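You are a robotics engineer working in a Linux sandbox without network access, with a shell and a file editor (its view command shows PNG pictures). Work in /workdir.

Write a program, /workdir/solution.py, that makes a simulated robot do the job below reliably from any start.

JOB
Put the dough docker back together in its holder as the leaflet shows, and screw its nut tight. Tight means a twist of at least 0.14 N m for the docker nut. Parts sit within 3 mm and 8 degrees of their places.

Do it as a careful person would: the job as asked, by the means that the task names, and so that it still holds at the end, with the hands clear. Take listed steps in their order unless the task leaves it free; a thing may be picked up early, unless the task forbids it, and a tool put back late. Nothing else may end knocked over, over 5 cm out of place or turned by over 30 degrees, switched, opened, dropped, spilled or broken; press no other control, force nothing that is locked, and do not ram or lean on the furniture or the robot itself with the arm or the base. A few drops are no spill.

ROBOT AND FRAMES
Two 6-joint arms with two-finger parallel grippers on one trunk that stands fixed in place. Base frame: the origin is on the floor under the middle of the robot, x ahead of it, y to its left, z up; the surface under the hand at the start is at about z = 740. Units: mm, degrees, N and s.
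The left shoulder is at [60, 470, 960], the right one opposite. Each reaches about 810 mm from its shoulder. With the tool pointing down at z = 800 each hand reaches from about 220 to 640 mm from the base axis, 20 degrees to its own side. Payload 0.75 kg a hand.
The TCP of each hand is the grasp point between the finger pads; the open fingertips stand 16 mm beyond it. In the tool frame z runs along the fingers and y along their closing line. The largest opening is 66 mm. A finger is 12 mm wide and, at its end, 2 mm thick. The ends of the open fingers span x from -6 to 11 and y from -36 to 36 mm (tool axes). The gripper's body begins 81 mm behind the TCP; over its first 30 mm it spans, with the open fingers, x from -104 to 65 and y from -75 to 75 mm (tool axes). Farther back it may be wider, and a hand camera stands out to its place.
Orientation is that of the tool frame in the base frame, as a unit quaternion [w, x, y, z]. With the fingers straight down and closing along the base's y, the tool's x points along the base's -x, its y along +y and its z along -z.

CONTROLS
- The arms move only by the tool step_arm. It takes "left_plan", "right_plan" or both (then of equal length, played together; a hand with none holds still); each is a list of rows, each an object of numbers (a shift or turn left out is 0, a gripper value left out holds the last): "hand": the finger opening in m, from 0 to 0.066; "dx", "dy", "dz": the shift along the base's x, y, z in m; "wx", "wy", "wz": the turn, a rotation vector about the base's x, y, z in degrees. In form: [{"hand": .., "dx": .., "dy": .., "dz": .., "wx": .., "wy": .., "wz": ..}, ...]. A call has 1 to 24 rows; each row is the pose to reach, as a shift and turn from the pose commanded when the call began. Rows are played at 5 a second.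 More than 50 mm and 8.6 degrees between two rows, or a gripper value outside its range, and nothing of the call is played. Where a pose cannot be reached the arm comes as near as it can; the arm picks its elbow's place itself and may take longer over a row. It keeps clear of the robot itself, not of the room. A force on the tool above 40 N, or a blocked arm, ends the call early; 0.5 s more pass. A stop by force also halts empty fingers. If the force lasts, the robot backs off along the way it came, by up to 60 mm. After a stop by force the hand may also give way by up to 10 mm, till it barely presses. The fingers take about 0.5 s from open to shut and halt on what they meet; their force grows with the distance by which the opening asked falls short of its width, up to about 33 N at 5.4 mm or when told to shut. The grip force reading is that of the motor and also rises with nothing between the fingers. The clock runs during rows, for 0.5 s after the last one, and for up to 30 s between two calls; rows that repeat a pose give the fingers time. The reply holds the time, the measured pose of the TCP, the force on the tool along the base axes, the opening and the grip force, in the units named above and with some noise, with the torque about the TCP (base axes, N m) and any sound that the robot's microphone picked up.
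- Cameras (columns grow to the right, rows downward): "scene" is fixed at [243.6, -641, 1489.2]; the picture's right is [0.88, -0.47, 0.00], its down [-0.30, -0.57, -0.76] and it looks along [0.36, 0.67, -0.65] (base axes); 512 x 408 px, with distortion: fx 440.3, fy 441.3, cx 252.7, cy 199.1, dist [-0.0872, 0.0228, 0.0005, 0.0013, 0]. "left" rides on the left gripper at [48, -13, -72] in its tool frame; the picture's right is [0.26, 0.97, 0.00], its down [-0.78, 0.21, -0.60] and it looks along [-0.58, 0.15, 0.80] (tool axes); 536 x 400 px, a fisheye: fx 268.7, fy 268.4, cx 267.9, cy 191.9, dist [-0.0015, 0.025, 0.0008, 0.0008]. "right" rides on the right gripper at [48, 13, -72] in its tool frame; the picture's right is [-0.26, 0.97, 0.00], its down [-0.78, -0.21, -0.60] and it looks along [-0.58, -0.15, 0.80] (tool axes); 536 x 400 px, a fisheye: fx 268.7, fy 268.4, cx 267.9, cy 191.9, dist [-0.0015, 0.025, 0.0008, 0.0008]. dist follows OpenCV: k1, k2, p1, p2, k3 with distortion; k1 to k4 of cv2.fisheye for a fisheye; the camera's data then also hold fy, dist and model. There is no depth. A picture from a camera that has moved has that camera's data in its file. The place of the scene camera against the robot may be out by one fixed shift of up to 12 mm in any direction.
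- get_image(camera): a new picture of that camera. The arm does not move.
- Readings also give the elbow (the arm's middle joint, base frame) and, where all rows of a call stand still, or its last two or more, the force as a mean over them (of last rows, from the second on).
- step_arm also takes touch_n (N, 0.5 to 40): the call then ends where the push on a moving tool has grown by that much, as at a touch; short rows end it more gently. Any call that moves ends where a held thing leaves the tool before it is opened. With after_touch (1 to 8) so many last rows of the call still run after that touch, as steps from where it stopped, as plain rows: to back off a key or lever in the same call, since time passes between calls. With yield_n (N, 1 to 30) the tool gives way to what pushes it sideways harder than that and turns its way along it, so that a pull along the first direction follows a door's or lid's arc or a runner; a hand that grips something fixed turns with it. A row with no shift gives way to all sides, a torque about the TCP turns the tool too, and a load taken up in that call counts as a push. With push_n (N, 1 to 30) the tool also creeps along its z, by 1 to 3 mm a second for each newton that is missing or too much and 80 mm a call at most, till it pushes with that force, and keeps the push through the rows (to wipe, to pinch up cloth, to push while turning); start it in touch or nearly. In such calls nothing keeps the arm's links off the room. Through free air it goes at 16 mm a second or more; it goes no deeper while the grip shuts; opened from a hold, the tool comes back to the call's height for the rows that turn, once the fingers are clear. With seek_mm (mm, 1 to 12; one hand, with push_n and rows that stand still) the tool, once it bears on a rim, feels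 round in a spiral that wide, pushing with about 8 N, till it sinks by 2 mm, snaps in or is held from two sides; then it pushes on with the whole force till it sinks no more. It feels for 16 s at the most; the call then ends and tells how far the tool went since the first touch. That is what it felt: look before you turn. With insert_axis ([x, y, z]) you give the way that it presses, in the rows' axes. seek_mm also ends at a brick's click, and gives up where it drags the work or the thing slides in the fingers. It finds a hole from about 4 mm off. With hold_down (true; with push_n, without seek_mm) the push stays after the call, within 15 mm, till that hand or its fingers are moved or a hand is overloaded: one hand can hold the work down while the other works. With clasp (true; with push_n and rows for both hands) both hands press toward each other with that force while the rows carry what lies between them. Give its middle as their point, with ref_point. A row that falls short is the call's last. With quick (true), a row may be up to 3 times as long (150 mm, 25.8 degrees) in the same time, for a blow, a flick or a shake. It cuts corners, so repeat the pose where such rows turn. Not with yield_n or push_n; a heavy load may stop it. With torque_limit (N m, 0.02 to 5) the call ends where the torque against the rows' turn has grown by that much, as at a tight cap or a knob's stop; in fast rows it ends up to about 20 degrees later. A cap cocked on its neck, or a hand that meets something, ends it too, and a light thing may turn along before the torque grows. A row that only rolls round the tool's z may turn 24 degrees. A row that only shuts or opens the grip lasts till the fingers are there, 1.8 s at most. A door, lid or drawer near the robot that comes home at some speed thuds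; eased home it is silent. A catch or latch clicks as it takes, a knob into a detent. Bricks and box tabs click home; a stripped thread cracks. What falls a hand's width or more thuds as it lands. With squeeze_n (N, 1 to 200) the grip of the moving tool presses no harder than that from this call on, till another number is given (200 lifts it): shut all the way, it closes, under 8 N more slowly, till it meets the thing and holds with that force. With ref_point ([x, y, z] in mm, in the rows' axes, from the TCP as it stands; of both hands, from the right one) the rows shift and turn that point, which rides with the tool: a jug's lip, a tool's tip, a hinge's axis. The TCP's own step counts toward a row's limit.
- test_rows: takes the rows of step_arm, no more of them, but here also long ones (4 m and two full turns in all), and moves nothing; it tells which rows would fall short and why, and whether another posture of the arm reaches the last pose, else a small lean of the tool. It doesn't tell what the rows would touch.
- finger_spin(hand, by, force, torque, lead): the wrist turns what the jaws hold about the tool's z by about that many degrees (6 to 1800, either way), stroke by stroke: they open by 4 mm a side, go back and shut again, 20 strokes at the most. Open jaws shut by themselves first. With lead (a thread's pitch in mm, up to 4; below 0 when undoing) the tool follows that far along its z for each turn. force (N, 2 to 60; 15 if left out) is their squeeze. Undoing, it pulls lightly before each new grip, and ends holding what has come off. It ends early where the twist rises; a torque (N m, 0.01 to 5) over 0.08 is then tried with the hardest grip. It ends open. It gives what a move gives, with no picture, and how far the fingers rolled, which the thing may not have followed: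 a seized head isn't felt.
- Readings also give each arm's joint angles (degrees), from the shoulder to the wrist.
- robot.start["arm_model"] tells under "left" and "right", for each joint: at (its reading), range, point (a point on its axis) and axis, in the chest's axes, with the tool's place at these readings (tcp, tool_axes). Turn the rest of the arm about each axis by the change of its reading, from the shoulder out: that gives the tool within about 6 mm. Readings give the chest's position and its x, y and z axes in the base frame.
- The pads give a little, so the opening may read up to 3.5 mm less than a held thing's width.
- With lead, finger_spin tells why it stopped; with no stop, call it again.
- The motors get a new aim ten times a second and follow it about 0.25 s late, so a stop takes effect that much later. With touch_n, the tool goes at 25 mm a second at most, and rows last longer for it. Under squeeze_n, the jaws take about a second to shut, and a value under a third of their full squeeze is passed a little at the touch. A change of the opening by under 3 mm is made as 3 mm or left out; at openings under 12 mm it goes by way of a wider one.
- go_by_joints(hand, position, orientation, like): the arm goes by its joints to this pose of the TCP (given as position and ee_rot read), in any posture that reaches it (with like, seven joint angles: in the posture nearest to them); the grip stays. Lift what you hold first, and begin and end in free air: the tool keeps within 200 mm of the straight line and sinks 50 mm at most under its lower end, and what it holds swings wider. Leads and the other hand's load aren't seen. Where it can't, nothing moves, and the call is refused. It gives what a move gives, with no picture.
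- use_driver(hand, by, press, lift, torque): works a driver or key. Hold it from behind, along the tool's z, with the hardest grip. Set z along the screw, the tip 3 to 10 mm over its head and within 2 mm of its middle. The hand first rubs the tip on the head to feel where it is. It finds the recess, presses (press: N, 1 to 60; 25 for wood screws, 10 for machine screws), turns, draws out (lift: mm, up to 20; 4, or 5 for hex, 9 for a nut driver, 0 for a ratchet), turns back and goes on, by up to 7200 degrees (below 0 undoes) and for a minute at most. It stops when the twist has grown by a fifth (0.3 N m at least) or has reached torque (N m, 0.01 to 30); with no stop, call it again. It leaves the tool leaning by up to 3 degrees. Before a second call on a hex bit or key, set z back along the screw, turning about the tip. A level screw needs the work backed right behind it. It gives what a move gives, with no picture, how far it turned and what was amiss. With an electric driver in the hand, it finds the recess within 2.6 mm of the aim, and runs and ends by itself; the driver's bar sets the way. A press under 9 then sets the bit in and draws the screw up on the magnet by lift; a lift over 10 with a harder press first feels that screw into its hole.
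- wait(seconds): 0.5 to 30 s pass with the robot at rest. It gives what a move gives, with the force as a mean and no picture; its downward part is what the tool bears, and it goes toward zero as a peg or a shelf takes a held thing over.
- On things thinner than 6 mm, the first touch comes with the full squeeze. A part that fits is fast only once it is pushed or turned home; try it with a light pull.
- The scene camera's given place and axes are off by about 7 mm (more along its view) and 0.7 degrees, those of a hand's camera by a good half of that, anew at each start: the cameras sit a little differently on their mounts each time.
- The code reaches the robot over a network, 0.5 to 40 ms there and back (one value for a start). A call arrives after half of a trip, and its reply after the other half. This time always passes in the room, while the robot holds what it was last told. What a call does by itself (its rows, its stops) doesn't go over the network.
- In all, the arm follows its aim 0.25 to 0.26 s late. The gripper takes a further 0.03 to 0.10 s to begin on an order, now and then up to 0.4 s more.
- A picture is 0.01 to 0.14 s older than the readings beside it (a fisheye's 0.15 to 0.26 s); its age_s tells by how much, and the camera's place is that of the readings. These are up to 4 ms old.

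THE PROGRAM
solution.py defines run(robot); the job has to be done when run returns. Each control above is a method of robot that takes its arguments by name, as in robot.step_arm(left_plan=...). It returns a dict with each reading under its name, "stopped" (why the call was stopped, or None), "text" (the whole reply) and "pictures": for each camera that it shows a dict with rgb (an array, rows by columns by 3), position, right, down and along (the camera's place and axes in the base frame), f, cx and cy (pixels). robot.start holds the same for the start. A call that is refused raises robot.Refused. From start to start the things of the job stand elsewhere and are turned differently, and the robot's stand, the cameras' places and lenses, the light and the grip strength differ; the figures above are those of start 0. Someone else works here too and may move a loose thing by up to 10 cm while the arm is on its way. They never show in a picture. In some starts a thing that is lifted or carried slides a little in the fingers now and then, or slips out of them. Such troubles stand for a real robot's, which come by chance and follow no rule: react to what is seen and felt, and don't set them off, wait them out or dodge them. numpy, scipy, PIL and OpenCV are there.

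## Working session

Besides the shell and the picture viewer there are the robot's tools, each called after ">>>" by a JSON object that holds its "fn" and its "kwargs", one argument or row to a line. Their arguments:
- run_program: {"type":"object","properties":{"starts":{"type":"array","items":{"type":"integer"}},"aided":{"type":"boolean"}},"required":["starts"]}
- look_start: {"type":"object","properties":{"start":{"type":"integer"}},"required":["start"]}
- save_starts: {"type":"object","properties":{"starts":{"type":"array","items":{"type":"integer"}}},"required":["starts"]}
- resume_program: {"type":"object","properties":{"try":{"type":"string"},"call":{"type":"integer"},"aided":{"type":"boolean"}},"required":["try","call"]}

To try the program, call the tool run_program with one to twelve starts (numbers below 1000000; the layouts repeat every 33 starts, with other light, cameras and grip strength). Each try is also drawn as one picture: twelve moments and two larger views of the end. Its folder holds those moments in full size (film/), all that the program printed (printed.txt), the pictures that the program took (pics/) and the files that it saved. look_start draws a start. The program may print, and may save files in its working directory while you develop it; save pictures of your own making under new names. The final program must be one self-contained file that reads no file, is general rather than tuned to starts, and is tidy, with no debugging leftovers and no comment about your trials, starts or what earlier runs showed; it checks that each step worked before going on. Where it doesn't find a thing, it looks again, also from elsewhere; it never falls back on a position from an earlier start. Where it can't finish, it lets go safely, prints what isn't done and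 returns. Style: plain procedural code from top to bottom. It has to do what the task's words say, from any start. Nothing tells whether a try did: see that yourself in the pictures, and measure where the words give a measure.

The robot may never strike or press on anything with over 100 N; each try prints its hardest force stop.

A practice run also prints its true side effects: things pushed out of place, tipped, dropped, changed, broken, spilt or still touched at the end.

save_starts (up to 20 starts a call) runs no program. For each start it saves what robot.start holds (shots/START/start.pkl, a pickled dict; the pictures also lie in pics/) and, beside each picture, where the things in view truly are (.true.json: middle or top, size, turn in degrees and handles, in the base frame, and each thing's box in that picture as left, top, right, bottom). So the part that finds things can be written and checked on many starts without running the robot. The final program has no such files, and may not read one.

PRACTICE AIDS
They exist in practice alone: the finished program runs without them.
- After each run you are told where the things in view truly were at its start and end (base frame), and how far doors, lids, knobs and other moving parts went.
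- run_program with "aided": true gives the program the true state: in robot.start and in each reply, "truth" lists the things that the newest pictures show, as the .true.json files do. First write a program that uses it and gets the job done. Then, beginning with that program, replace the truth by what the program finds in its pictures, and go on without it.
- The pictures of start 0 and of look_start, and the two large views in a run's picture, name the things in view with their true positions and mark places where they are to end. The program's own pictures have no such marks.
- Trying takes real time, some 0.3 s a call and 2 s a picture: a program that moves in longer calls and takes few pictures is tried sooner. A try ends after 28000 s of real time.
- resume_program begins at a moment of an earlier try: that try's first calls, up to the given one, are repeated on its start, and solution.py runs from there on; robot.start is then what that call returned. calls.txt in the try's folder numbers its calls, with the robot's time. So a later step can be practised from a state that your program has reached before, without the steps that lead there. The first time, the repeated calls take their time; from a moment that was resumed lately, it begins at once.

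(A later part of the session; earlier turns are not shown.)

View /workdir/pics/m0.png

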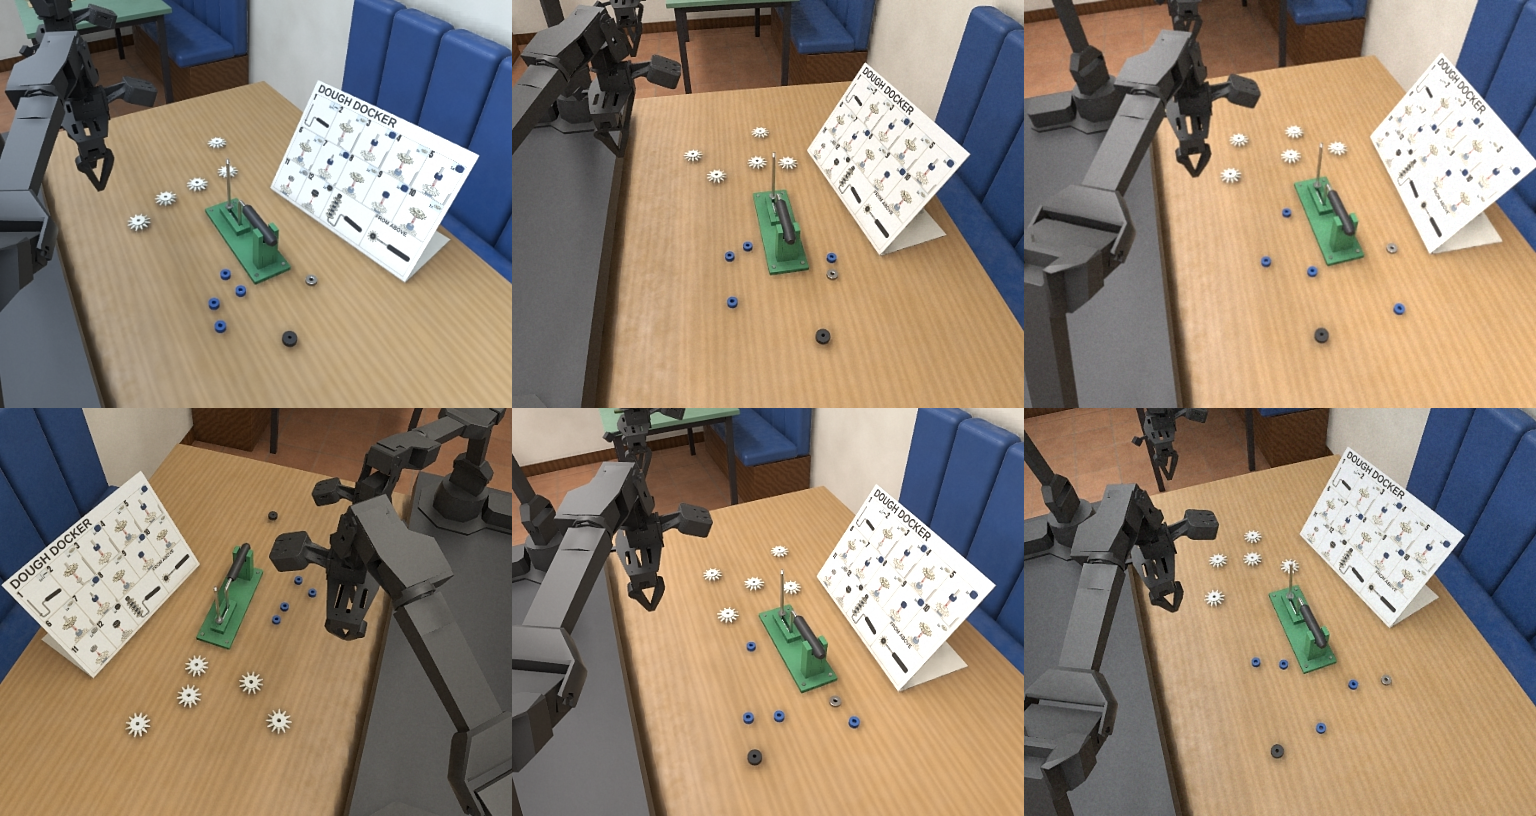

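View /workdir/pics/m1.png

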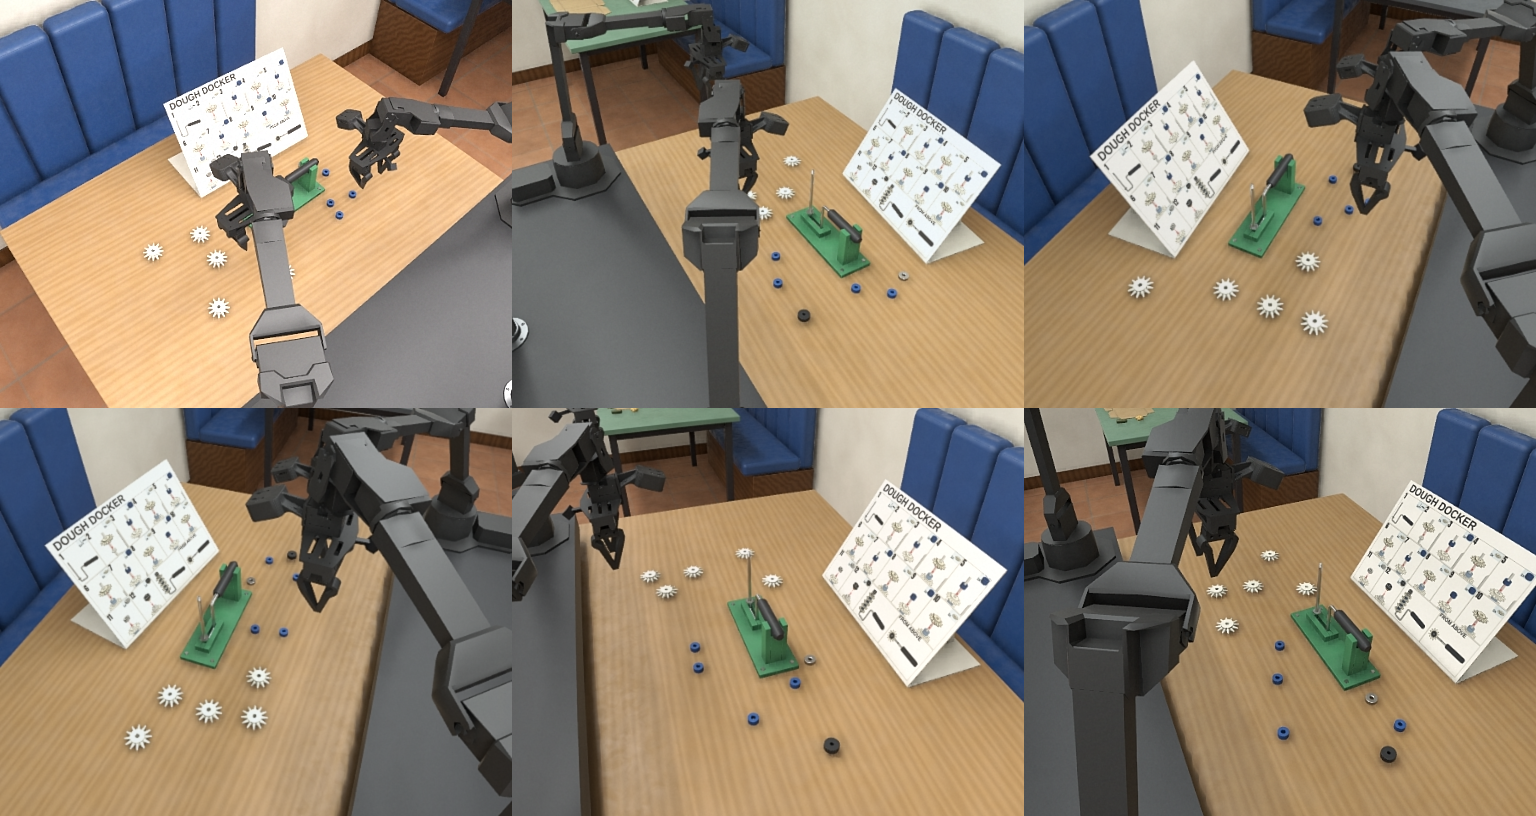

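```bash
mkdir -p /workdir/dev; cd /workdir; cat > solution.py <<'EOF'
import numpy as np, cv2, pickle
from scipy.spatial.transform import Rotation as Rot

def q2R(q): return Rot.from_quat([q[1],q[2],q[3],q[0]]).as_matrix()
DOWN=np.diag([-1.,1,-1])
def Rz(a): return Rot.from_euler('z',a,degrees=True).as_matrix()
def Ry(a): return Rot.from_euler('y',a,degrees=True).as_matrix()
def run(robot):
    st=robot.start
    cmd={h:(np.array(st[h+'_position']),q2R(st[h+'_ee_rot'])) for h in('left','right')}
    def move(h,p,R,hand=None):
        p0,R0=cmd[h]; p=np.array(p,float)
        d=p-p0; w=Rot.from_matrix(R@R0.T).as_rotvec(degrees=True)
        n=int(max(np.ceil(np.linalg.norm(d)/40),np.ceil(np.linalg.norm(w)/7),1))
        rows=[]
        for i in list(range(1,n+1))+[n,n]:
            f=i/n
            r=dict(dx=d[0]*f/1000,dy=d[1]*f/1000,dz=d[2]*f/1000,wx=w[0]*f,wy=w[1]*f,wz=w[2]*f)
            if hand is not None: r['hand']=hand/1000
            rows.append(r)
        r=robot.step_arm(**{h+'_plan':rows})
        cmd[h]=(p,R)
        print('move',h,p,'\n',r['text'],list(r.get('pictures',{})))
        return r
    def shot(c):
        r=robot.get_image(camera=c); print(r['text']); print(r.keys())
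    move('left',[300,300,1100],DOWN)
    R=Ry(-30)@DOWN
    move('right',[560,-30,1060],R); shot('right')
    move('right',[660,-30,1010],R); shot('right')
    move('right',[700,-100,970],R); shot('right')
    move('right',[700,0,970],R); shot('right')
    move('right',[690,80,980],R); shot('right')
    move('right',[680,80,900],R); shot('right')
    move('right',[690,80,980],R)
    move('right',[690,-100,980],R)
    move('right',[690,-100,900],R); shot('right')
    move('right',[690,-100,1000],R)
    move('right',[480,0,1000],DOWN); shot('right')
    move('right',[480,0,880],DOWN); shot('right')
EOF
python3 - <<'EOF'
import pickle,numpy as np,cv2
def ray(p,uv):
    K=np.array([[p['f'],0,p['cx']],[0,p['fy'],p['cy']],[0,0,1]])
    n=cv2.undistortPoints(np.array([[uv]],float),K,np.array(p['dist']))[0,0]
    d=n[0]*p['right']+n[1]*p['down']+p['along']; return p['position'],d/np.linalg.norm(d)
def tri(rs):
    A=sum(np.eye(3)-np.outer(d,d) for o,d in rs); b=sum((np.eye(3)-np.outer(d,d))@o for o,d in rs); return np.linalg.solve(A,b)
P={s:pickle.load(open(f'/workdir/shots/{s}/start.pkl','rb'))['pictures']['scene'] for s in (0,3)}
for a,b in [((317,80),(0,586-408)),((479,156),(141,471-408)),((405,281),(200,566-408)),((271,188),(93,677-408))]:
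    print(tri([ray(P[0],a),ray(P[3],b)]))
import json
for s in range(16):
    print(s,[ (t['centre'],t['yaw'],t['size']) for t in json.load(open(f'/workdir/shots/{s}/pics/000_right.true.json'))['things'] if 'frame' in t['name']])
EOF
```

```text
[955.90784593 281.51603154 967.16420098]
[ 946.90739636 -215.83978552  960.84188193]
[ 825.53537918 -208.03116851  624.21065785]
[835.74475132 291.21826038 620.37604843]
0 [([570.0, -18.0, 836.0], -90.0, [215.0, 25.0, 167.0])]
1 [([570.0, -18.0, 836.0], -90.0, [215.0, 25.0, 167.0])]
2 [([570.0, -18.0, 836.0], -90.0, [215.0, 25.0, 167.0])]
3 [([570.0, -18.0, 836.0], -90.0, [215.0, 25.0, 167.0])]
4 [([570.0, -18.0, 836.0], -90.0, [215.0, 25.0, 167.0])]
5 [([570.0, -18.0, 836.0], -90.0, [215.0, 25.0, 167.0])]
6 [([570.0, -18.0, 836.0], -90.0, [215.0, 25.0, 167.0])]
7 [([570.0, -18.0, 836.0], -90.0, [215.0, 25.0, 167.0])]
8 [([570.0, -18.0, 836.0], -90.0, [215.0, 25.0, 167.0])]
9 [([570.0, -18.0, 836.0], -90.0, [215.0, 25.0, 167.0])]
10 [([570.0, -18.0, 836.0], -90.0, [215.0, 25.0, 167.0])]
11 [([570.0, -18.0, 836.0], -90.0, [215.0, 25.0, 167.0])]
12 [([570.0, -18.0, 836.0], -90.0, [215.0, 25.0, 167.0])]
13 [([570.0, -18.0, 836.0], -90.0, [215.0, 25.0, 167.0])]
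14 [([570.0, -18.0, 836.0], -90.0, [215.0, 25.0, 167.0])]
15 [([570.0, -18.0, 836.0], -90.0, [215.0, 25.0, 167.0])]
```

```bash
cd /workdir; python3 - <<'EOF'
import pickle,numpy as np,cv2
def ray(p,uv):
    K=np.array([[p['f'],0,p['cx']],[0,p['fy'],p['cy']],[0,0,1]])
    n=cv2.undistortPoints(np.array([[uv]],float),K,np.array(p['dist']))[0,0]
    d=n[0]*p['right']+n[1]*p['down']+p['along']; return p['position'],d/np.linalg.norm(d)
def pl(r,z): return (r[0]+r[1]*(z-r[0][2])/r[1][2]).round()
def tri(rs):
    A=sum(np.eye(3)-np.outer(d,d) for o,d in rs); b=sum((np.eye(3)-np.outer(d,d))@o for o,d in rs); return np.linalg.solve(A,b)
P={s:pickle.load(open(f'/workdir/shots/{s}/start.pkl','rb'))['pictures']['scene'] for s in range(16)}
for s in P: print(s,P[s]['position'],P[s]['f'])
print(pl(ray(P[0],(405,281)),740),pl(ray(P[0],(271,188)),740),pl(ray(P[0],(448,240)),740))
print(pl(ray(P[3],(200,566-408)),740),pl(ray(P[3],(93,677-408)),740))
print(pl(ray(P[1],(881-512,255)),740),pl(ray(P[1],(807-512,152)),740))
print(tri([ray(P[0],(317,80)),ray(P[10],(1091-1024,156))]),tri([ray(P[0],(479,156)),ray(P[10],(1193-1024,61))]))
EOF
```

```text
0 [ 243.6 -641.  1489.2] 440.3
1 [ 422.8 -650.4 1500.4] 409.8
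2 [ 280.5 -576.1 1544.7] 414.0
3 [ 304.1  571.9 1671.9] 420.8
4 [ 278.  -572.6 1496.3] 405.4
5 [ 320.7 -510.4 1621.7] 388.6
6 [ 192.8 -633.4 1511.9] 466.8
7 [ 334.3  593.8 1627.2] 411.2
8 [ -62.4  640.9 1949.8] 507.0
9 [ -49.5 -779.  1671.4] 507.0
10 [ 232.6  660.5 1570.8] 442.0
11 [ 258.8  624.4 1550.9] 418.3
12 [ 333.2 -723.8 1453. ] 447.2
13 [ 152.4 -603.7 1456.9] 433.5
14 [ 127.9  -82.3 1775.5] 473.9
15 [ 329.1 -609.8 1523.5] 453.0
[ 817. -264.  740.] [718. 149. 740.] [ 996. -220.  740.]
[707. -87. 740.] [811. 317. 740.]
[798. -95. 740.] [721. 327. 740.]
[877.91774886 206.27119474 992.39805476] [ 934.71377431 -239.41473315  995.08841234]
```

```bash
cd /workdir; python3 - <<'EOF'
s=open('solution.py').read()
i=s.index("    move('left',[300,300,1100],DOWN)")
s=s[:i]+'''    move('left',[300,350,1100],DOWN)
    R=Ry(-20)@DOWN
    R=Rz(22)@R
    b=np.array([768,-58,740.]); e=np.array([-.233,.972,0]); up=np.array([.486,.117,.866]); nrm=np.array([-.842,-.202,.5])
    def view(a,u,d):
        c=b+a*e+u*up+d*nrm
        move('right',c-R@np.array([48,13,-72.]),R); shot('right')
    move('right',[500,-100,1060],R); shot('right')
    view(0,180,260)
    view(110,210,170)
    view(0,210,170)
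    view(-120,210,170)
    view(-130,110,170)
    view(-130,70,160)
    view(-60,110,160)
    view(-60,200,200)
    move('right',[480,0,1050],DOWN); shot('right')
    move('right',[470,40,950],DOWN); shot('right')
    move('right',[470,40,860],DOWN); shot('right')
    move('right',[470,40,1000],DOWN)
    move('left',[330,170,800],DOWN); shot('left')
    move('right',[400,-190,900],DOWN)
    move('right',[400,-190,790],DOWN); shot('right')
    move('right',[500,-279,790],DOWN); shot('right')
    move('right',[620,-200,820],DOWN); shot('right');shot('scene')
'''
open('solution.py','w').write(s)
EOF
```

```text
(no output)
```

>>> {"fn": "run_program", "kwargs": {
  "starts": [0],
  "aided": true
}}

```text
start 0: the program ran to its end; ended at 32 s after 36 calls; force stops 0; side effects: none; picture: runs/003_start0/film.png
truly, at the start (base frame, mm): pin wheel middle [366.0, 165.0, 747.0], turned -92.0 degrees; docker spacer middle [481.0, -79.0, 746.0], turned -116.0 degrees; pin wheel middle [455.0, 217.0, 747.0], turned -82.0 degrees; docker spacer middle [428.0, -136.0, 746.0], turned -67.0 degrees; pin wheel middle [549.0, 232.0, 747.0], turned -68.0 degrees; docker spacer middle [490.0, -133.0, 746.0], turned -85.0 degrees; pin wheel middle [645.0, 244.0, 747.0], turned -49.0 degrees; docker spacer middle [416.0, -190.0, 746.0], turned -70.0 degrees; pin wheel middle [679.0, 387.0, 747.0], turned -16.0 degrees; end collar middle [635.0, -178.0, 744.0], turned -83.0 degrees; docker nut middle [518.0, -279.0, 749.0], turned -98.0 degrees; docker frame middle [570.0, -18.0, 836.0], turned -90.0 degrees
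truly, at the end (base frame, mm): pin wheel middle [366.0, 165.0, 747.0], turned -92.0 degrees; docker spacer middle [481.0, -79.0, 746.0], turned -116.0 degrees; pin wheel middle [455.0, 217.0, 747.0], turned -82.0 degrees; docker spacer middle [428.0, -136.0, 746.0], turned -67.0 degrees; pin wheel middle [549.0, 232.0, 747.0], turned -68.0 degrees; docker spacer middle [490.0, -133.0, 746.0], turned -85.0 degrees; pin wheel middle [645.0, 244.0, 747.0], turned -49.0 degrees; docker spacer middle [416.0, -190.0, 746.0], turned -70.0 degrees; pin wheel middle [679.0, 387.0, 747.0], turned -16.0 degrees; docker nut middle [518.0, -279.0, 749.0], turned -98.0 degrees; docker frame middle [570.0, -18.0, 836.0], turned -90.0 degrees
ee_rot: [0.006, -0.001, 1.0, 0.009]
right_wrist_force: [-0.1, 0.3, 1.9]
right_mean force: [0.05, 0.6, 0.67]
right_wrist_torque: [-0.05, 0.04, 0.01]
right_finger_gap: 66.0
right_gripper_force: 0.1
right_joint angles: [50.6, -27.8, 0.0, 150.5, 0.2, 56.1, 50.4]
right_elbow: [5.0, -537.0, 1253.1]
right joints allow a turn about the tool's z of: [120.0, -220.0]
chest position: [-0.1, -0.0, 959.9]
chest axes: [[1.0, 0.0, 0.0], [0.0, 1.0, 0.0], [0.0, 0.0, 1.0]] []
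taken
dict_keys(['stopped', 'text', 'taken', 'truth', 'pictures'])
move right [ 500. -279.  790.] 
 time: 30.5
left_position: [325.2, 175.0, 800.2]
left_ee_rot: [-0.001, -0.001, 1.0, 0.0]
left_wrist_force: [-1.1, 1.2, 1.4]
left_mean force: [-1.17, 1.47, 1.28]
left_wrist_torque: [0.06, 0.05, 0.0]
left_finger_gap: 66.0
left_gripper_force: 0.0
left_joint angles: [48.0, 24.9, 0.0, 108.8, 0.1, 46.4, 48.0]
left_elbow: [181.0, 335.9, 1207.0]
right_position: [259.2, -429.2, 886.2]
right_ee_rot: [-0.002, -0.001, 1.0, 0.007]
right_wrist_force: [-2.3, 0.9, 0.2]
right_mean force: [-1.78, -0.78, 0.22]
right_wrist_torque: [-0.02, 0.04, -0.01]
right_finger_gap: 66.0
right_gripper_force: 0.1
right_joint angles: [10.7, -18.3, 0.0, 144.6, 1.1, 53.9, 9.9]
right_elbow: [22.8, -476.9, 1263.9]
right joints allow a turn about the tool's z of: [160.0, -180.0]
chest position: [-0.1, -0.0, 959.9]
chest axes: [[1.0, 0.0, 0.0], [0.0, 1.0, 0.0], [0.0, 0.0, 1.0]] []
taken
dict_keys(['stopped', 'text', 'taken', 'truth', 'pictures'])
move right [ 620. -200.  820.] 
 time: 32.2
left_position: [325.2, 174.7, 800.1]
left_ee_rot: [-0.001, -0.001, 1.0, 0.0]
left_wrist_force: [-1.0, 1.2, 1.4]
left_mean force: [-1.27, 1.28, 1.01]
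left_wrist_torque: [0.03, 0.05, 0.02]
left_finger_gap: 66.0
left_gripper_force: 0.0
left_joint angles: [48.0, 24.9, 0.0, 108.8, 0.1, 46.4, 48.0]
left_elbow: [181.0, 335.9, 1207.0]
right_position: [381.9, -352.5, 915.7]
right_ee_rot: [-0.002, 0.001, 1.0, 0.008]
right_wrist_force: [-2.9, -0.8, -0.7]
right_mean force: [-2.06, -1.0, -0.31]
right_wrist_torque: [0.03, -0.11, -0.01]
right_finger_gap: 66.0
right_gripper_force: 0.0
right_joint angles: [19.5, 3.4, 0.0, 114.5, 1.1, 62.0, 19.1]
right_elbow: [133.0, -444.1, 1256.0]
right joints allow a turn about the tool's z of: [150.0, -190.0]
chest position: [-0.1, -0.0, 959.9]
chest axes: [[1.0, 0.0, 0.0], [0.0, 1.0, 0.0], [0.0, 0.0, 1.0]] []
taken
dict_keys(['stopped', 'text', 'taken', 'truth', 'pictures'])
taken
dict_keys(['stopped', 'text', 'taken', 'truth', 'pictures'])
```

```bash
cd /workdir/runs/003_start0; ls . pics film; cat calls.txt | head -40; grep -E "^move|right_position|stopp|short|reach" printed.txt
```

```text
.:
calls.txt
film
film.png
pics
printed.txt
solution.py

film:
00_0s.png
01_6s.png
02_6s.png
03_12s.png
04_17s.png
05_17s.png
06_25s.png
07_25s.png
08_30s.png
09_32s.png
10_32s.png
11_32s.png

pics:
000_left.json
000_left.png
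000_right.json
000_right.png
000_scene.json
000_scene.png
003_right.json
003_right.png
005_right.json
005_right.png
008_right.json
008_right.png
010_right.json
010_right.png
012_right.json
012_right.png
014_right.json
014_right.png
017_right.json
017_right.png
019_right.json
019_right.png
021_right.json
021_right.png
024_right.json
024_right.png
026_right.json
026_right.png
028_right.json
028_right.png
032_left.json
032_left.png
035_right.json
035_right.png
038_right.json
038_right.png
040_right.json
040_right.png
041_scene.json
041_scene.png
1 1.7 s step_arm
2 3.9 s step_arm
3 3.9 s get_image
4 4.8 s step_arm
5 4.8 s get_image
6 5.5 s step_arm
7 5.6 s get_image
8 7.2 s step_arm
9 7.2 s get_image
10 8.8 s step_arm
11 8.8 s get_image
12 10.3 s step_arm
13 10.3 s get_image
14 11.6 s step_arm
15 11.6 s get_image
16 13.2 s step_arm
17 13.2 s get_image
18 14.7 s step_arm
19 14.7 s get_image
20 17.4 s step_arm
21 17.4 s get_image
22 18.9 s step_arm
23 18.9 s get_image
24 20.5 s step_arm
25 20.5 s get_image
26 22.2 s step_arm
27 24.9 s step_arm
28 24.9 s get_image
29 27.2 s step_arm
30 28.8 s step_arm
31 28.8 s get_image
32 30.5 s step_arm
33 30.5 s get_image
34 32.2 s step_arm
35 32.2 s get_image
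36 32.2 s get_image
move left [ 300.  350. 1100.] 
right_position: [286.7, -29.9, 1062.0]
move right [ 500. -100. 1060.] 
right_position: [497.8, -104.4, 1060.0]
dict_keys(['stopped', 'text', 'taken', 'truth', 'pictures'])
move right [706.08306132 -75.39181158 974.63909818] 
right_position: [536.2, -97.6, 1044.6]
right hand out of reach, approached as far as the arm can: row 2 (row 2: the arm is stretched; short by 35.0 mm and 0.0 degrees)
dict_keys(['stopped', 'text', 'taken', 'truth', 'pictures'])
move right [770.81306132  53.21818842 955.61909818] 
right_position: [536.2, -97.5, 1044.6]
right hand out of reach, approached as far as the arm can: row 1 (row 1: the arm is stretched; short by 36.0 mm and 0.0 degrees)
dict_keys(['stopped', 'text', 'taken', 'truth', 'pictures'])
move right [796.44306132 -53.70181158 955.61909818] 
right_position: [563.5, -202.4, 1035.1]
dict_keys(['stopped', 'text', 'taken', 'truth', 'pictures'])
move right [ 824.40306132 -170.34181158  955.61909818] 
right_position: [591.8, -319.5, 1038.3]
dict_keys(['stopped', 'text', 'taken', 'truth', 'pictures'])
move right [ 778.13306132 -191.76181158  869.01909818] 
right_position: [542.6, -338.5, 954.5]
dict_keys(['stopped', 'text', 'taken', 'truth', 'pictures'])
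move right [ 767.11306132 -194.42181158  829.37909818] 
right_position: [531.7, -342.7, 918.3]
dict_keys(['stopped', 'text', 'taken', 'truth', 'pictures'])
move right [ 770.24306132 -121.70181158  864.01909818] 
right_position: [533.2, -271.9, 953.1]
dict_keys(['stopped', 'text', 'taken', 'truth', 'pictures'])
move right [ 780.30306132 -119.25181158  961.95909818] 
right_position: [543.4, -267.7, 1052.2]
dict_keys(['stopped', 'text', 'taken', 'truth', 'pictures'])
move right [ 480.    0. 1050.] 
right_position: [246.4, -148.7, 1136.9]
dict_keys(['stopped', 'text', 'taken', 'truth', 'pictures'])
move right [470.  40. 950.] 
right_position: [235.6, -111.0, 1048.4]
dict_keys(['stopped', 'text', 'taken', 'truth', 'pictures'])
move right [470.  40. 860.] 
right_position: [234.6, -110.3, 958.0]
dict_keys(['stopped', 'text', 'taken', 'truth', 'pictures'])
move right [ 470.   40. 1000.] 
right_position: [234.9, -108.7, 1088.4]
move left [330. 170. 800.] 
right_position: [235.3, -108.6, 1088.9]
dict_keys(['stopped', 'text', 'taken', 'truth', 'pictures'])
move right [ 400. -190.  900.] 
right_position: [165.8, -337.6, 1000.0]
move right [ 400. -190.  790.] 
right_position: [167.1, -338.7, 891.4]
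dict_keys(['stopped', 'text', 'taken', 'truth', 'pictures'])
move right [ 500. -279.  790.] 
right_position: [259.2, -429.2, 886.2]
dict_keys(['stopped', 'text', 'taken', 'truth', 'pictures'])
move right [ 620. -200.  820.] 
right_position: [381.9, -352.5, 915.7]
dict_keys(['stopped', 'text', 'taken', 'truth', 'pictures'])
dict_keys(['stopped', 'text', 'taken', 'truth', 'pictures'])
```

View /workdir/runs/003_start0/film.png

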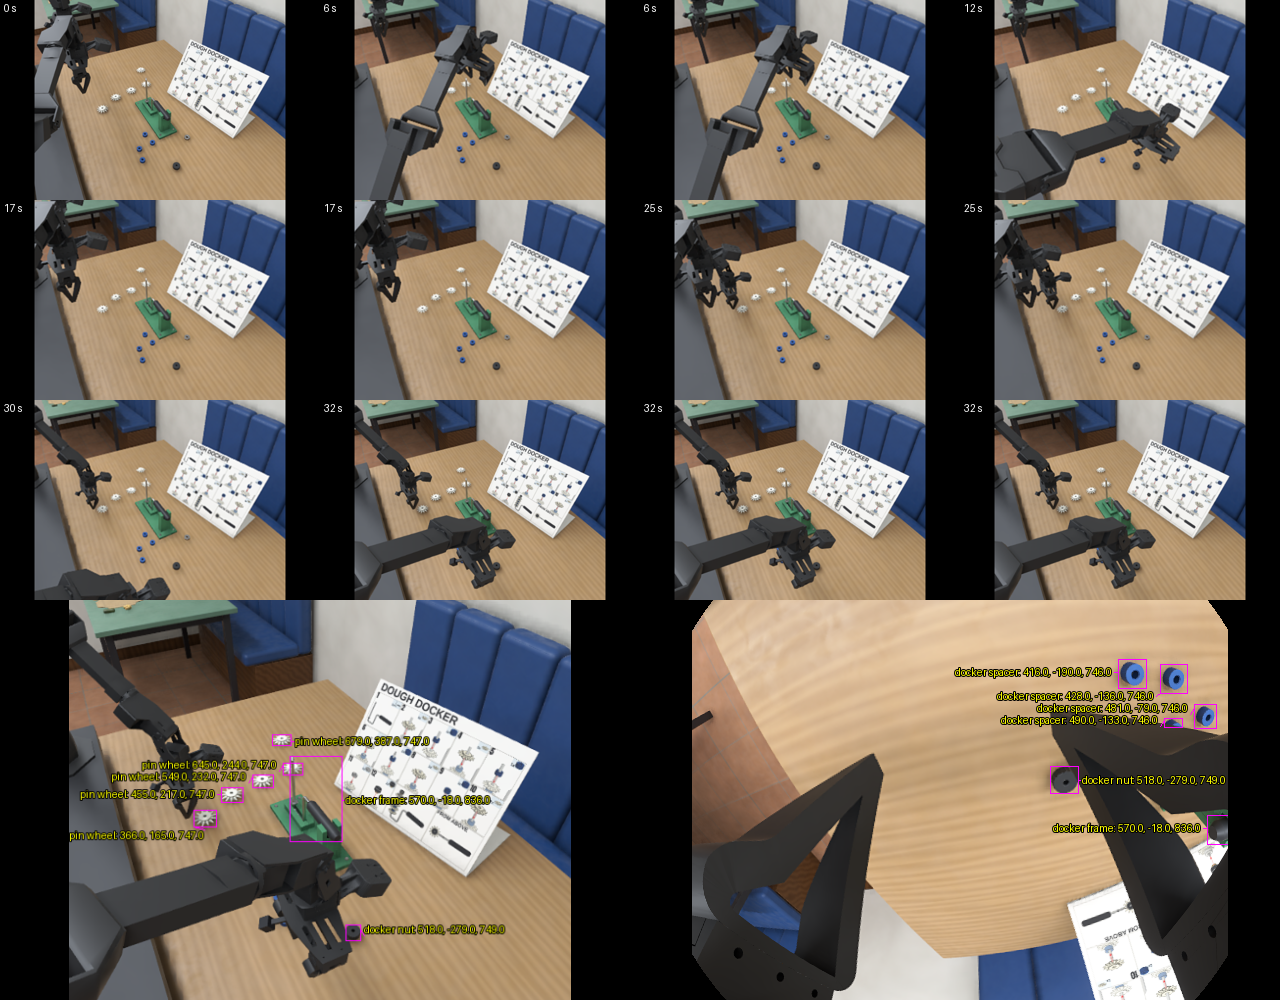

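```bash
cd /workdir; cat > dev/cam.py <<'EOF'
import pickle,numpy as np,cv2,json
def load(path):
    p=json.load(open(path+'.json'))
    for k in('position','right','down','along','dist'): p[k]=np.array(p[k],float)
    p['rgb']=cv2.imread(path+'.png')[:,:,::-1].copy(); return p
def ray(p,uv):
    K=np.array([[p['f'],0,p['cx']],[0,p['fy'],p['cy']],[0,0,1]])
    if p['model']=='fisheye': n=cv2.fisheye.undistortPoints(np.array([[uv]],float),K,np.array(p['dist']))[0,0]
    else: n=cv2.undistortPoints(np.array([[uv]],float),K,np.array(p['dist']))[0,0]
    d=n[0]*p['right']+n[1]*p['down']+p['along']; return p['position'],d/np.linalg.norm(d)
def pl(r,z): return (r[0]+r[1]*(z-r[0][2])/r[1][2])
def tri(rs):
    A=sum(np.eye(3)-np.outer(d,d) for o,d in rs); b=sum((np.eye(3)-np.outer(d,d))@o for o,d in rs); return np.linalg.solve(A,b)
EOF
cd dev; python3 - <<'EOF'
from cam import *
for s,uv in [(0,(228,160)),(1,(773.5-512,153)),(2,(1321-1024,144)),(4,(782-512,569-408)),(13,(1320-1024,563-408))]:
    print(pl(ray(load(f'../shots/{s}/pics/000_scene'),uv),919))
p=load('../runs/003_start0/pics/005_right')
a=cv2.rotate(p['rgb'][:,:,::-1],cv2.ROTATE_180)
p=load('../runs/003_start0/pics/010_right')
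b=cv2.rotate(p['rgb'][:,:,::-1],cv2.ROTATE_180)
cv2.imwrite('../pics/a.png',cv2.resize(np.vstack([a,b]),None,fx=2,fy=2,interpolation=cv2.INTER_CUBIC))
EOF
```

```text
[568.93641877  90.23412207 919.        ]
[572.56871215 106.42110158 919.        ]
[580.15983341 113.92848254 919.        ]
[581.99740749  71.60005817 919.        ]
[572.01111859  80.931593   919.        ]
```

View /workdir/pics/a.png

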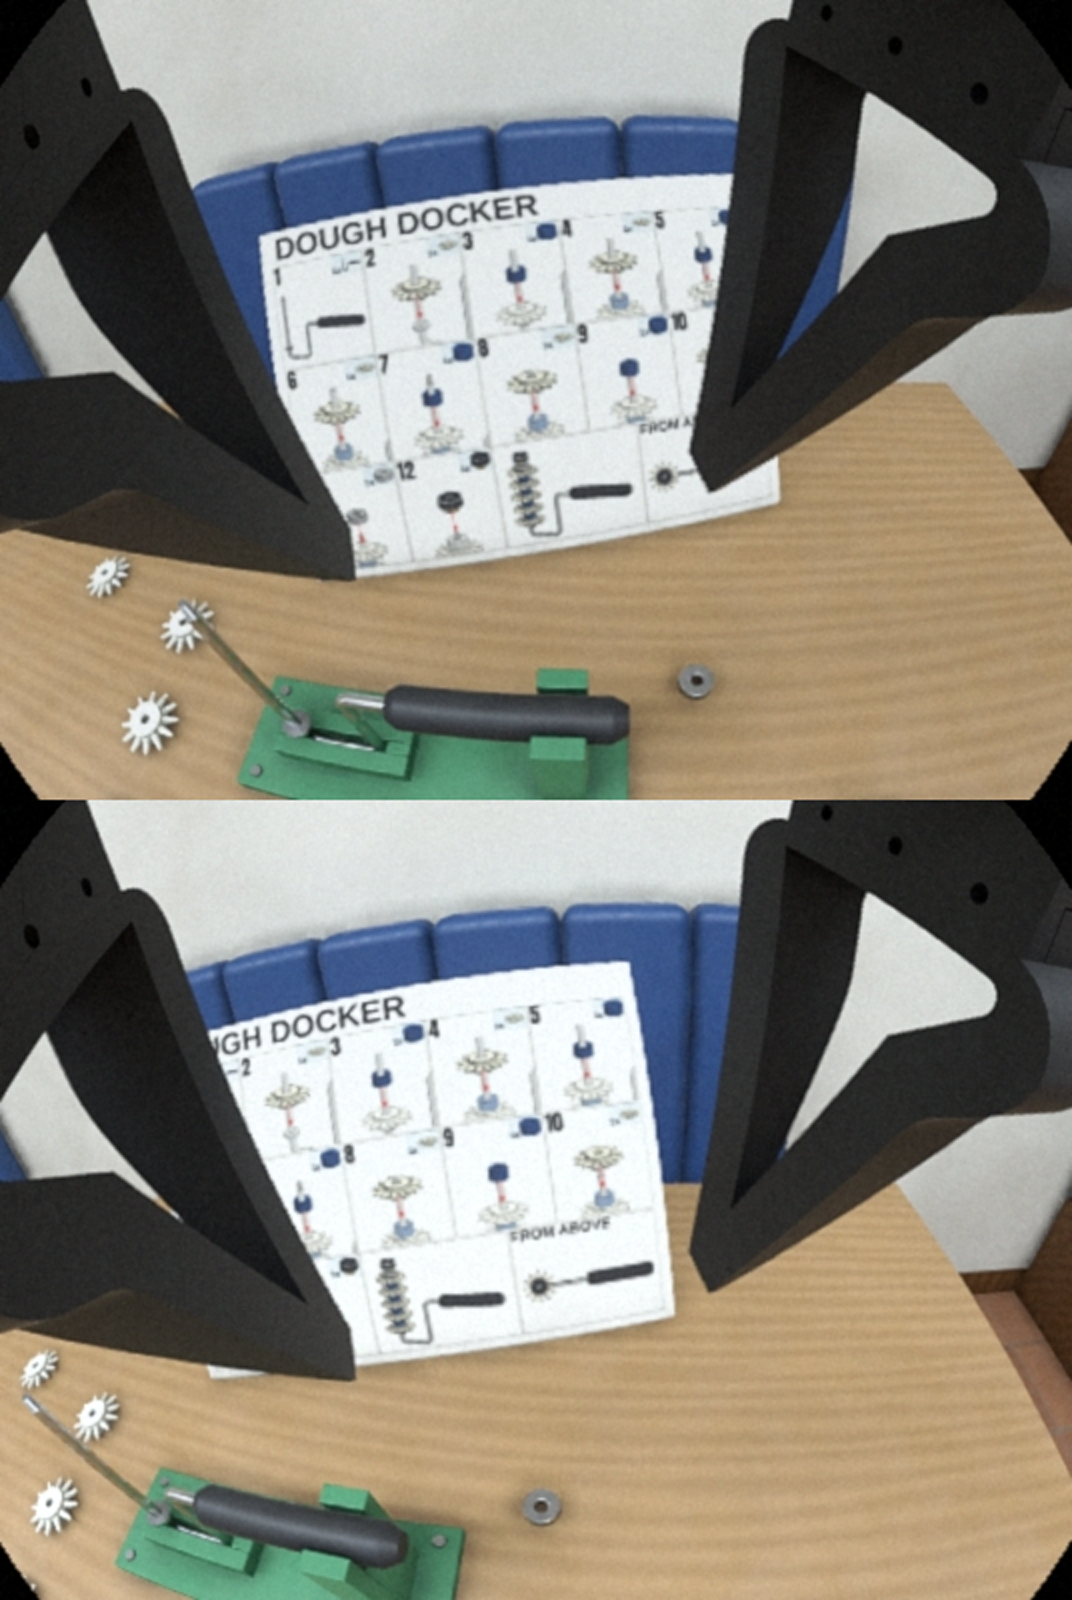

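```bash
cd /workdir/dev; python3 - <<'EOF'
import pickle,numpy as np,json
for s in range(16):
    d=pickle.load(open(f'../shots/{s}/start.pkl','rb'))
    m=d['arm_model']['left']; P=np.array(m['point'])
    pl=d['pictures']['left']
    print(s,d['chest position'],P[1],[round(np.linalg.norm(P[i+1]-P[i]),1) for i in range(2,6)],round(np.linalg.norm(P[6]-m['tcp']),1),d['left_position'],d['right_position'],pl['f'],pl['cx'],pl['cy'],pl['dist'],pl['rgb'].shape,d['pictures']['right']['f'])
allt={}
for s in range(16):
    for c in ['scene','left','right']:
        for t in json.load(open(f'../shots/{s}/pics/000_{c}.true.json'))['things']:
            allt.setdefault(t['name'],set()).add((s,)+tuple(t['centre'])+tuple(t['size']))
for k,v in allt.items():
    a=np.array(list(v)); print(k,len(a),a.min(0),a.max(0))
EOF
sed -n 1,30p ../runs/003_start0/printed.txt
```

```text
0 [-0.1, -0.0, 959.9] [ 60. 470.   0.] [np.float64(305.8), np.float64(200.1), np.float64(99.9), np.float64(104.7)] 95.0 [294.2, 196.2, 1112.5] [286.8, -30.4, 1063.1] 268.7 267.9 191.9 [-0.0015  0.025   0.0008  0.0008] (400, 536, 3) 268.7
1 [0.1, -0.1, 960.1] [ 60. 470.   0.] [np.float64(305.8), np.float64(200.0), np.float64(100.1), np.float64(104.7)] 95.0 [291.2, 201.9, 1147.6] [282.9, -56.7, 1089.9] 268.7 267.9 191.9 [-0.0015  0.025   0.0008  0.0008] (400, 536, 3) 268.7
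2 [0.1, -0.1, 960.1] [ 60. 470.   0.] [np.float64(305.9), np.float64(199.9), np.float64(100.1), np.float64(104.7)] 95.0 [321.8, 268.0, 1118.6] [284.4, -46.2, 1060.6] 268.7 267.9 191.9 [-0.0015  0.025   0.0008  0.0008] (400, 536, 3) 268.7
3 [0.1, -0.0, 959.8] [ 60. 470.   0.] [np.float64(305.9), np.float64(200.0), np.float64(100.0), np.float64(104.7)] 95.0 [287.5, 206.0, 1137.9] [286.8, -27.2, 1035.9] 268.7 267.9 191.9 [-0.0015  0.025   0.0008  0.0008] (400, 536, 3) 268.7
4 [-0.0, -0.1, 960.1] [ 60. 470.   0.] [np.float64(305.8), np.float64(200.0), np.float64(100.0), np.float64(104.7)] 95.0 [334.5, 323.8, 1107.6] [284.2, -49.5, 1060.0] 268.7 267.9 191.9 [-0.0015  0.025   0.0008  0.0008] (400, 536, 3) 268.7
5 [0.1, 0.1, 959.9] [ 60. 470.   0.] [np.float64(305.8), np.float64(200.1), np.float64(100.0), np.float64(104.7)] 95.0 [351.1, 346.9, 1067.2] [283.7, -52.1, 1079.3] 268.7 267.9 191.9 [-0.0015  0.025   0.0008  0.0008] (400, 536, 3) 268.7
6 [-0.1, -0.0, 960.0] [ 60. 470.   0.] [np.float64(305.9), np.float64(199.9), np.float64(100.1), np.float64(104.7)] 95.0 [274.2, 224.8, 1160.4] [283.9, -53.0, 1092.3] 268.7 267.9 191.9 [-0.0015  0.025   0.0008  0.0008] (400, 536, 3) 268.7
7 [0.2, 0.1, 960.1] [ 60. 470.   0.] [np.float64(305.9), np.float64(199.9), np.float64(100.0), np.float64(104.8)] 94.9 [274.9, 223.5, 1155.8] [285.8, -34.5, 1036.0] 268.7 267.9 191.9 [-0.0015  0.025   0.0008  0.0008] (400, 536, 3) 268.7
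8 [0.1, -0.1, 959.7] [ 60. 470.   0.] [np.float64(305.8), np.float64(200.0), np.float64(100.0), np.float64(104.7)] 95.0 [345.4, 294.0, 1125.1] [348.2, -57.2, 1035.3] 268.7 267.9 191.9 [-0.0015  0.025   0.0008  0.0008] (400, 536, 3) 268.7
9 [0.1, -0.0, 959.9] [ 60. 470.   0.] [np.float64(305.9), np.float64(200.0), np.float64(100.1), np.float64(104.8)] 95.0 [409.6, 357.2, 1059.8] [284.4, -46.4, 1059.4] 268.7 267.9 191.9 [-0.0015  0.025   0.0008  0.0008] (400, 536, 3) 268.7
10 [0.0, 0.2, 959.9] [ 60. 470.   0.] [np.float64(305.9), np.float64(200.0), np.float64(100.0), np.float64(104.7)] 95.0 [301.4, 185.5, 1106.3] [342.2, -81.5, 1035.6] 268.7 267.9 191.9 [-0.0015  0.025   0.0008  0.0008] (400, 536, 3) 268.7
11 [-0.2, -0.1, 959.9] [ 60. 470.   0.] [np.float64(305.9), np.float64(200.0), np.float64(100.0), np.float64(104.8)] 95.0 [301.6, 185.6, 1128.3] [344.7, -72.4, 1035.8] 268.7 267.9 191.9 [-0.0015  0.025   0.0008  0.0008] (400, 536, 3) 268.7
12 [0.1, -0.0, 960.2] [ 60. 470.   0.] [np.float64(305.9), np.float64(199.9), np.float64(100.0), np.float64(104.7)] 95.0 [292.4, 199.3, 1139.3] [287.3, -17.9, 1035.7] 268.7 267.9 191.9 [-0.0015  0.025   0.0008  0.0008] (400, 536, 3) 268.7
13 [-0.0, 0.0, 960.0] [ 60. 470.   0.] [np.float64(305.8), np.float64(200.0), np.float64(100.0), np.float64(104.7)] 95.0 [392.8, 311.9, 1037.7] [284.5, -50.2, 1091.2] 268.7 267.9 191.9 [-0.0015  0.025   0.0008  0.0008] (400, 536, 3) 268.7
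14 [0.1, -0.0, 960.1] [ 60. 470.   0.] [np.float64(305.8), np.float64(200.0), np.float64(100.0), np.float64(104.7)] 95.0 [323.3, 264.4, 1114.6] [288.3, -4.8, 1035.3] 268.7 267.9 191.9 [-0.0015  0.025   0.0008  0.0008] (400, 536, 3) 268.7
15 [0.0, 0.0, 960.1] [ 60. 470.   0.] [np.float64(305.9), np.float64(200.0), np.float64(100.0), np.float64(104.8)] 94.9 [338.4, 245.4, 1083.6] [287.9, -19.3, 1035.6] 268.7 267.9 191.9 [-0.0015  0.025   0.0008  0.0008] (400, 536, 3) 268.7
pin wheel 80 [  0. 346.  86. 747.  57.  57.  14.] [ 15. 728. 405. 747.  57.  57.  14.]
docker spacer 64 [   0.  353. -271.  746.   22.   22.   12.] [ 15. 673.  43. 746.  22.  22.  12.]
end collar 16 [   0.  544. -230.  744.   25.   25.    9.] [  15.  714. -117.  744.   25.   25.    9.]
docker nut 16 [   0.  376. -341.  749.   28.   28.   18.] [  15.  624. -180.  749.   28.   28.   18.]
docker frame 16 [  0. 570. -18. 836. 215.  25. 167.] [ 15. 570. -18. 836. 215.  25. 167.]
move left [ 300.  350. 1100.] 
 time: 1.7
left_position: [299.1, 348.9, 1100.2]
left_ee_rot: [-0.004, 0.001, 1.0, 0.0]
left_wrist_force: [3.0, -0.8, 1.8]
left_mean force: [2.11, -0.85, 1.56]
left_wrist_torque: [0.08, 0.06, -0.04]
left_finger_gap: 66.0
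left_gripper_force: 0.0
left_joint angles: [26.7, -16.5, 0.0, 99.8, 0.2, 97.2, 26.6]
left_elbow: [35.0, 483.2, 1265.2]
right_position: [286.7, -29.9, 1062.0]
right_ee_rot: [-0.003, -0.003, 1.0, -0.007]
right_wrist_force: [1.8, 2.3, 0.9]
right_mean force: [1.78, 2.89, 1.78]
right_wrist_torque: [-0.08, 0.01, -0.03]
right_finger_gap: 66.0
right_gripper_force: 0.1
right_joint angles: [62.7, 31.8, 0.0, 43.0, 0.0, 106.1, 62.4]
right_elbow: [155.9, -284.0, 1183.1]
left joints allow a turn about the tool's z of: [200.0, -140.0]
chest position: [-0.1, -0.0, 959.9]
chest axes: [[1.0, 0.0, 0.0], [0.0, 1.0, 0.0], [0.0, 0.0, 1.0]] []
move right [ 500. -100. 1060.] 
 time: 3.9
left_position: [298.9, 349.0, 1100.0]
left_ee_rot: [-0.004, 0.001, 1.0, 0.0]
left_wrist_force: [1.7, -1.5, 1.7]
left_mean force: [2.5, -1.33, 1.82]
left_wrist_torque: [0.02, 0.03, 0.03]
```

View /workdir/runs/003_start0/pics/032_left.png

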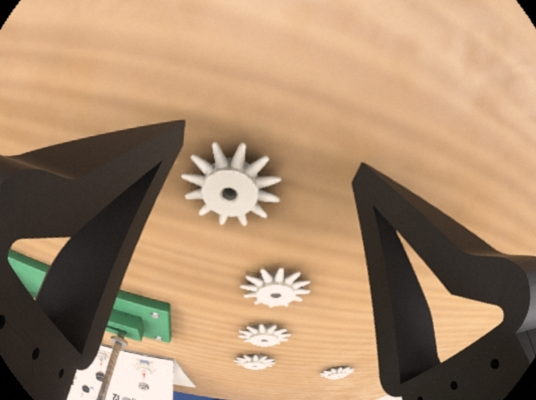

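View /workdir/runs/003_start0/film/03_12s.png

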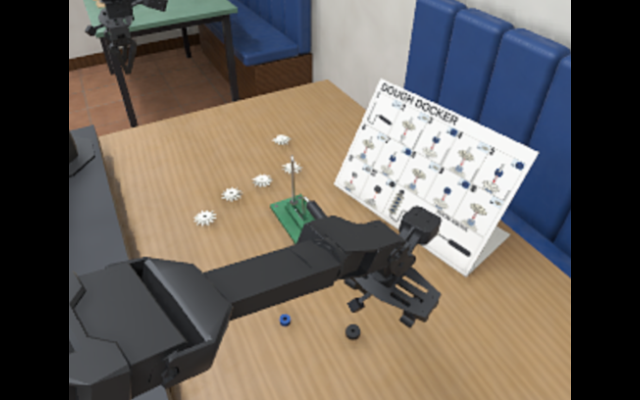

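```bash
cd /workdir; cat > dev/lib0.py <<'EOF'
import numpy as np, cv2, pickle
from scipy.spatial.transform import Rotation as Rot
np.set_printoptions(precision=2,suppress=True,linewidth=200)
def q2R(q): return Rot.from_quat([q[1],q[2],q[3],q[0]]).as_matrix()
DOWN=np.diag([-1.,1,-1])
def Rz(a): return Rot.from_euler('z',a,degrees=True).as_matrix()
def Ry(a): return Rot.from_euler('y',a,degrees=True).as_matrix()
def ori(az,tilt,flip=False): return Rz(az)@Ry(-tilt)@(Rz(180) if flip else np.eye(3))@DOWN
def rv(R): return Rot.from_matrix(R).as_rotvec(degrees=True)
class Bot:
    def __init__(s,robot):
        s.r=robot; s.last=robot.start; s.log=[]; s.n=0
    def pose(s,h): return np.array(s.last[h+'_position']),q2R(s.last[h+'_ee_rot'])
    def take(s,r,h,tag=''):
        if h+'_position' in r: s.last=r
        extra=[l for l in r['text'].split('\n') if not l.startswith(('left_','right_','chest','time','left joints','right joints'))]
        print(tag,h,'t',r.get('time'),r.get(h+'_position'),'q',r.get(h+'_joint angles'),'F',r.get(h+'_mean force',r.get(h+'_wrist_force')),'T',r.get(h+'_wrist_torque'),'gap',r.get(h+'_finger_gap'),r.get(h+'_gripper_force'),r['stopped'] or '',extra or '')
        return r
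    def rel(s,h,d=(0,0,0),w=(0,0,0),hand=None,step=40,wstep=7,hold=1,**kw):
        d=np.array(d,float);w=np.array(w,float)
        n=int(max(np.ceil(np.linalg.norm(d)/step),np.ceil(np.linalg.norm(w)/wstep),1))
        if n+hold>24:
            s.rel(h,d/2,w/2,hand,step,wstep,0,**kw); return s.rel(h,d/2,w/2,hand,step,wstep,hold,**kw)
        rows=[]
        for i in list(range(1,n+1))+[n]*hold:
            f=i/n
            r=dict(dx=d[0]*f/1000,dy=d[1]*f/1000,dz=d[2]*f/1000,wx=w[0]*f,wy=w[1]*f,wz=w[2]*f)
            if hand is not None: r['hand']=hand/1000
            rows.append(r)
        return s.take(s.r.step_arm(**{h+'_plan':rows},**kw),h,f'rel {d} {w}')
    def move(s,h,p=None,R=None,**kw):
        p0,R0=s.pose(h)
        return s.rel(h,np.zeros(3) if p is None else np.array(p)-p0,np.zeros(3) if R is None else rv(R@R0.T),**kw)
    def shot(s,c,tag=''):
        r=s.r.get_image(camera=c); p=r['pictures'][c]
        rec=dict(pic=p,cam=c,tag=tag,truth=r.get('truth'),**{k:v for k,v in s.last.items() if k.startswith(('left_','right_'))})
        s.log.append(rec); print('SHOT',len(s.log)-1,c,tag); return p
    def save(s): pickle.dump(s.log,open('log.pkl','wb'))
EOF
cat > dev/e1.py <<'EOF'
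def run(robot):
    b=Bot(robot)
    try:
        A=np.array([570,80,919.])
        b.move('right',[380,-250,1000],ori(30,30))
        b.move('left',[420,220,1020],ori(-37,20))
        b.move('left',A+[-40,30,30],ori(-37,28)); b.shot('left','A below')
        b.move('right',[500,-50,960],ori(50,55)); b.shot('right','side')
        b.move('left',A+[0,0,20],ori(-37,28)); b.shot('left','A below'); b.shot('right','side')
        b.move('left',A+[0,0,20],ori(-37,28),hand=22,hold=3); b.shot('left','A below'); b.shot('right','side'); b.shot('scene')
        b.move('left',[420,220,1000],ori(-37,0))
        b.rel('left',w=[0,0,-80]); b.rel('left',w=[0,0,-70])
        b.move('left',[450,200,980],ori(-17,28,True),hand=66); b.shot('left','flip')
        b.move('left',A+[-30,10,25],ori(-17,28,True)); b.shot('left','flip')
        b.move('left',A+[0,0,20],ori(-17,28,True)); b.shot('left','flip');b.shot('right','side'); b.shot('scene')
        b.move('left',A+[0,0,20],ori(-17,28,True),hand=22,hold=3); b.shot('left','flip');b.shot('right','side')
        for d in [(1,0,0),(1,0,0),(1,0,0),(1,0,0),(-1,0,0),(-1,0,0),(-1,0,0),(-1,0,0),(-1,0,0),(-1,0,0),(0,1,0),(0,1,0),(0,1,0),(0,1,0),(0,-1,0),(0,-1,0),(0,-1,0),(0,-1,0),(0,-1,0),(0,-1,0),(0,0,1),(0,0,1),(0,0,1),(0,0,-1),(0,0,-1),(0,0,-1)]:
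            b.rel('left',d)
        for d in [(-20,0,0),(0,20,0),(0,-20,0),(0,0,20),(10,0,0)]:
            b.move('left',A+[0,0,20]+d,ori(-17,28,True)); b.shot('left','off')
            b.move('left',A+[0,0,20],ori(-17,28,True)); b.shot('left','back')
        b.move('left',[455,217,960],ori(-17,28,True),hand=66)
        b.move('left',[455,217,790],ori(-17,28,True)); b.shot('left','wheel')
        b.move('left',[455,217,775],ori(-17,28,True)); b.shot('left','wheel'); b.shot('scene')
    finally: b.save()
EOF
cat dev/lib0.py dev/e1.py > solution.py
```

```text
(no output)
```

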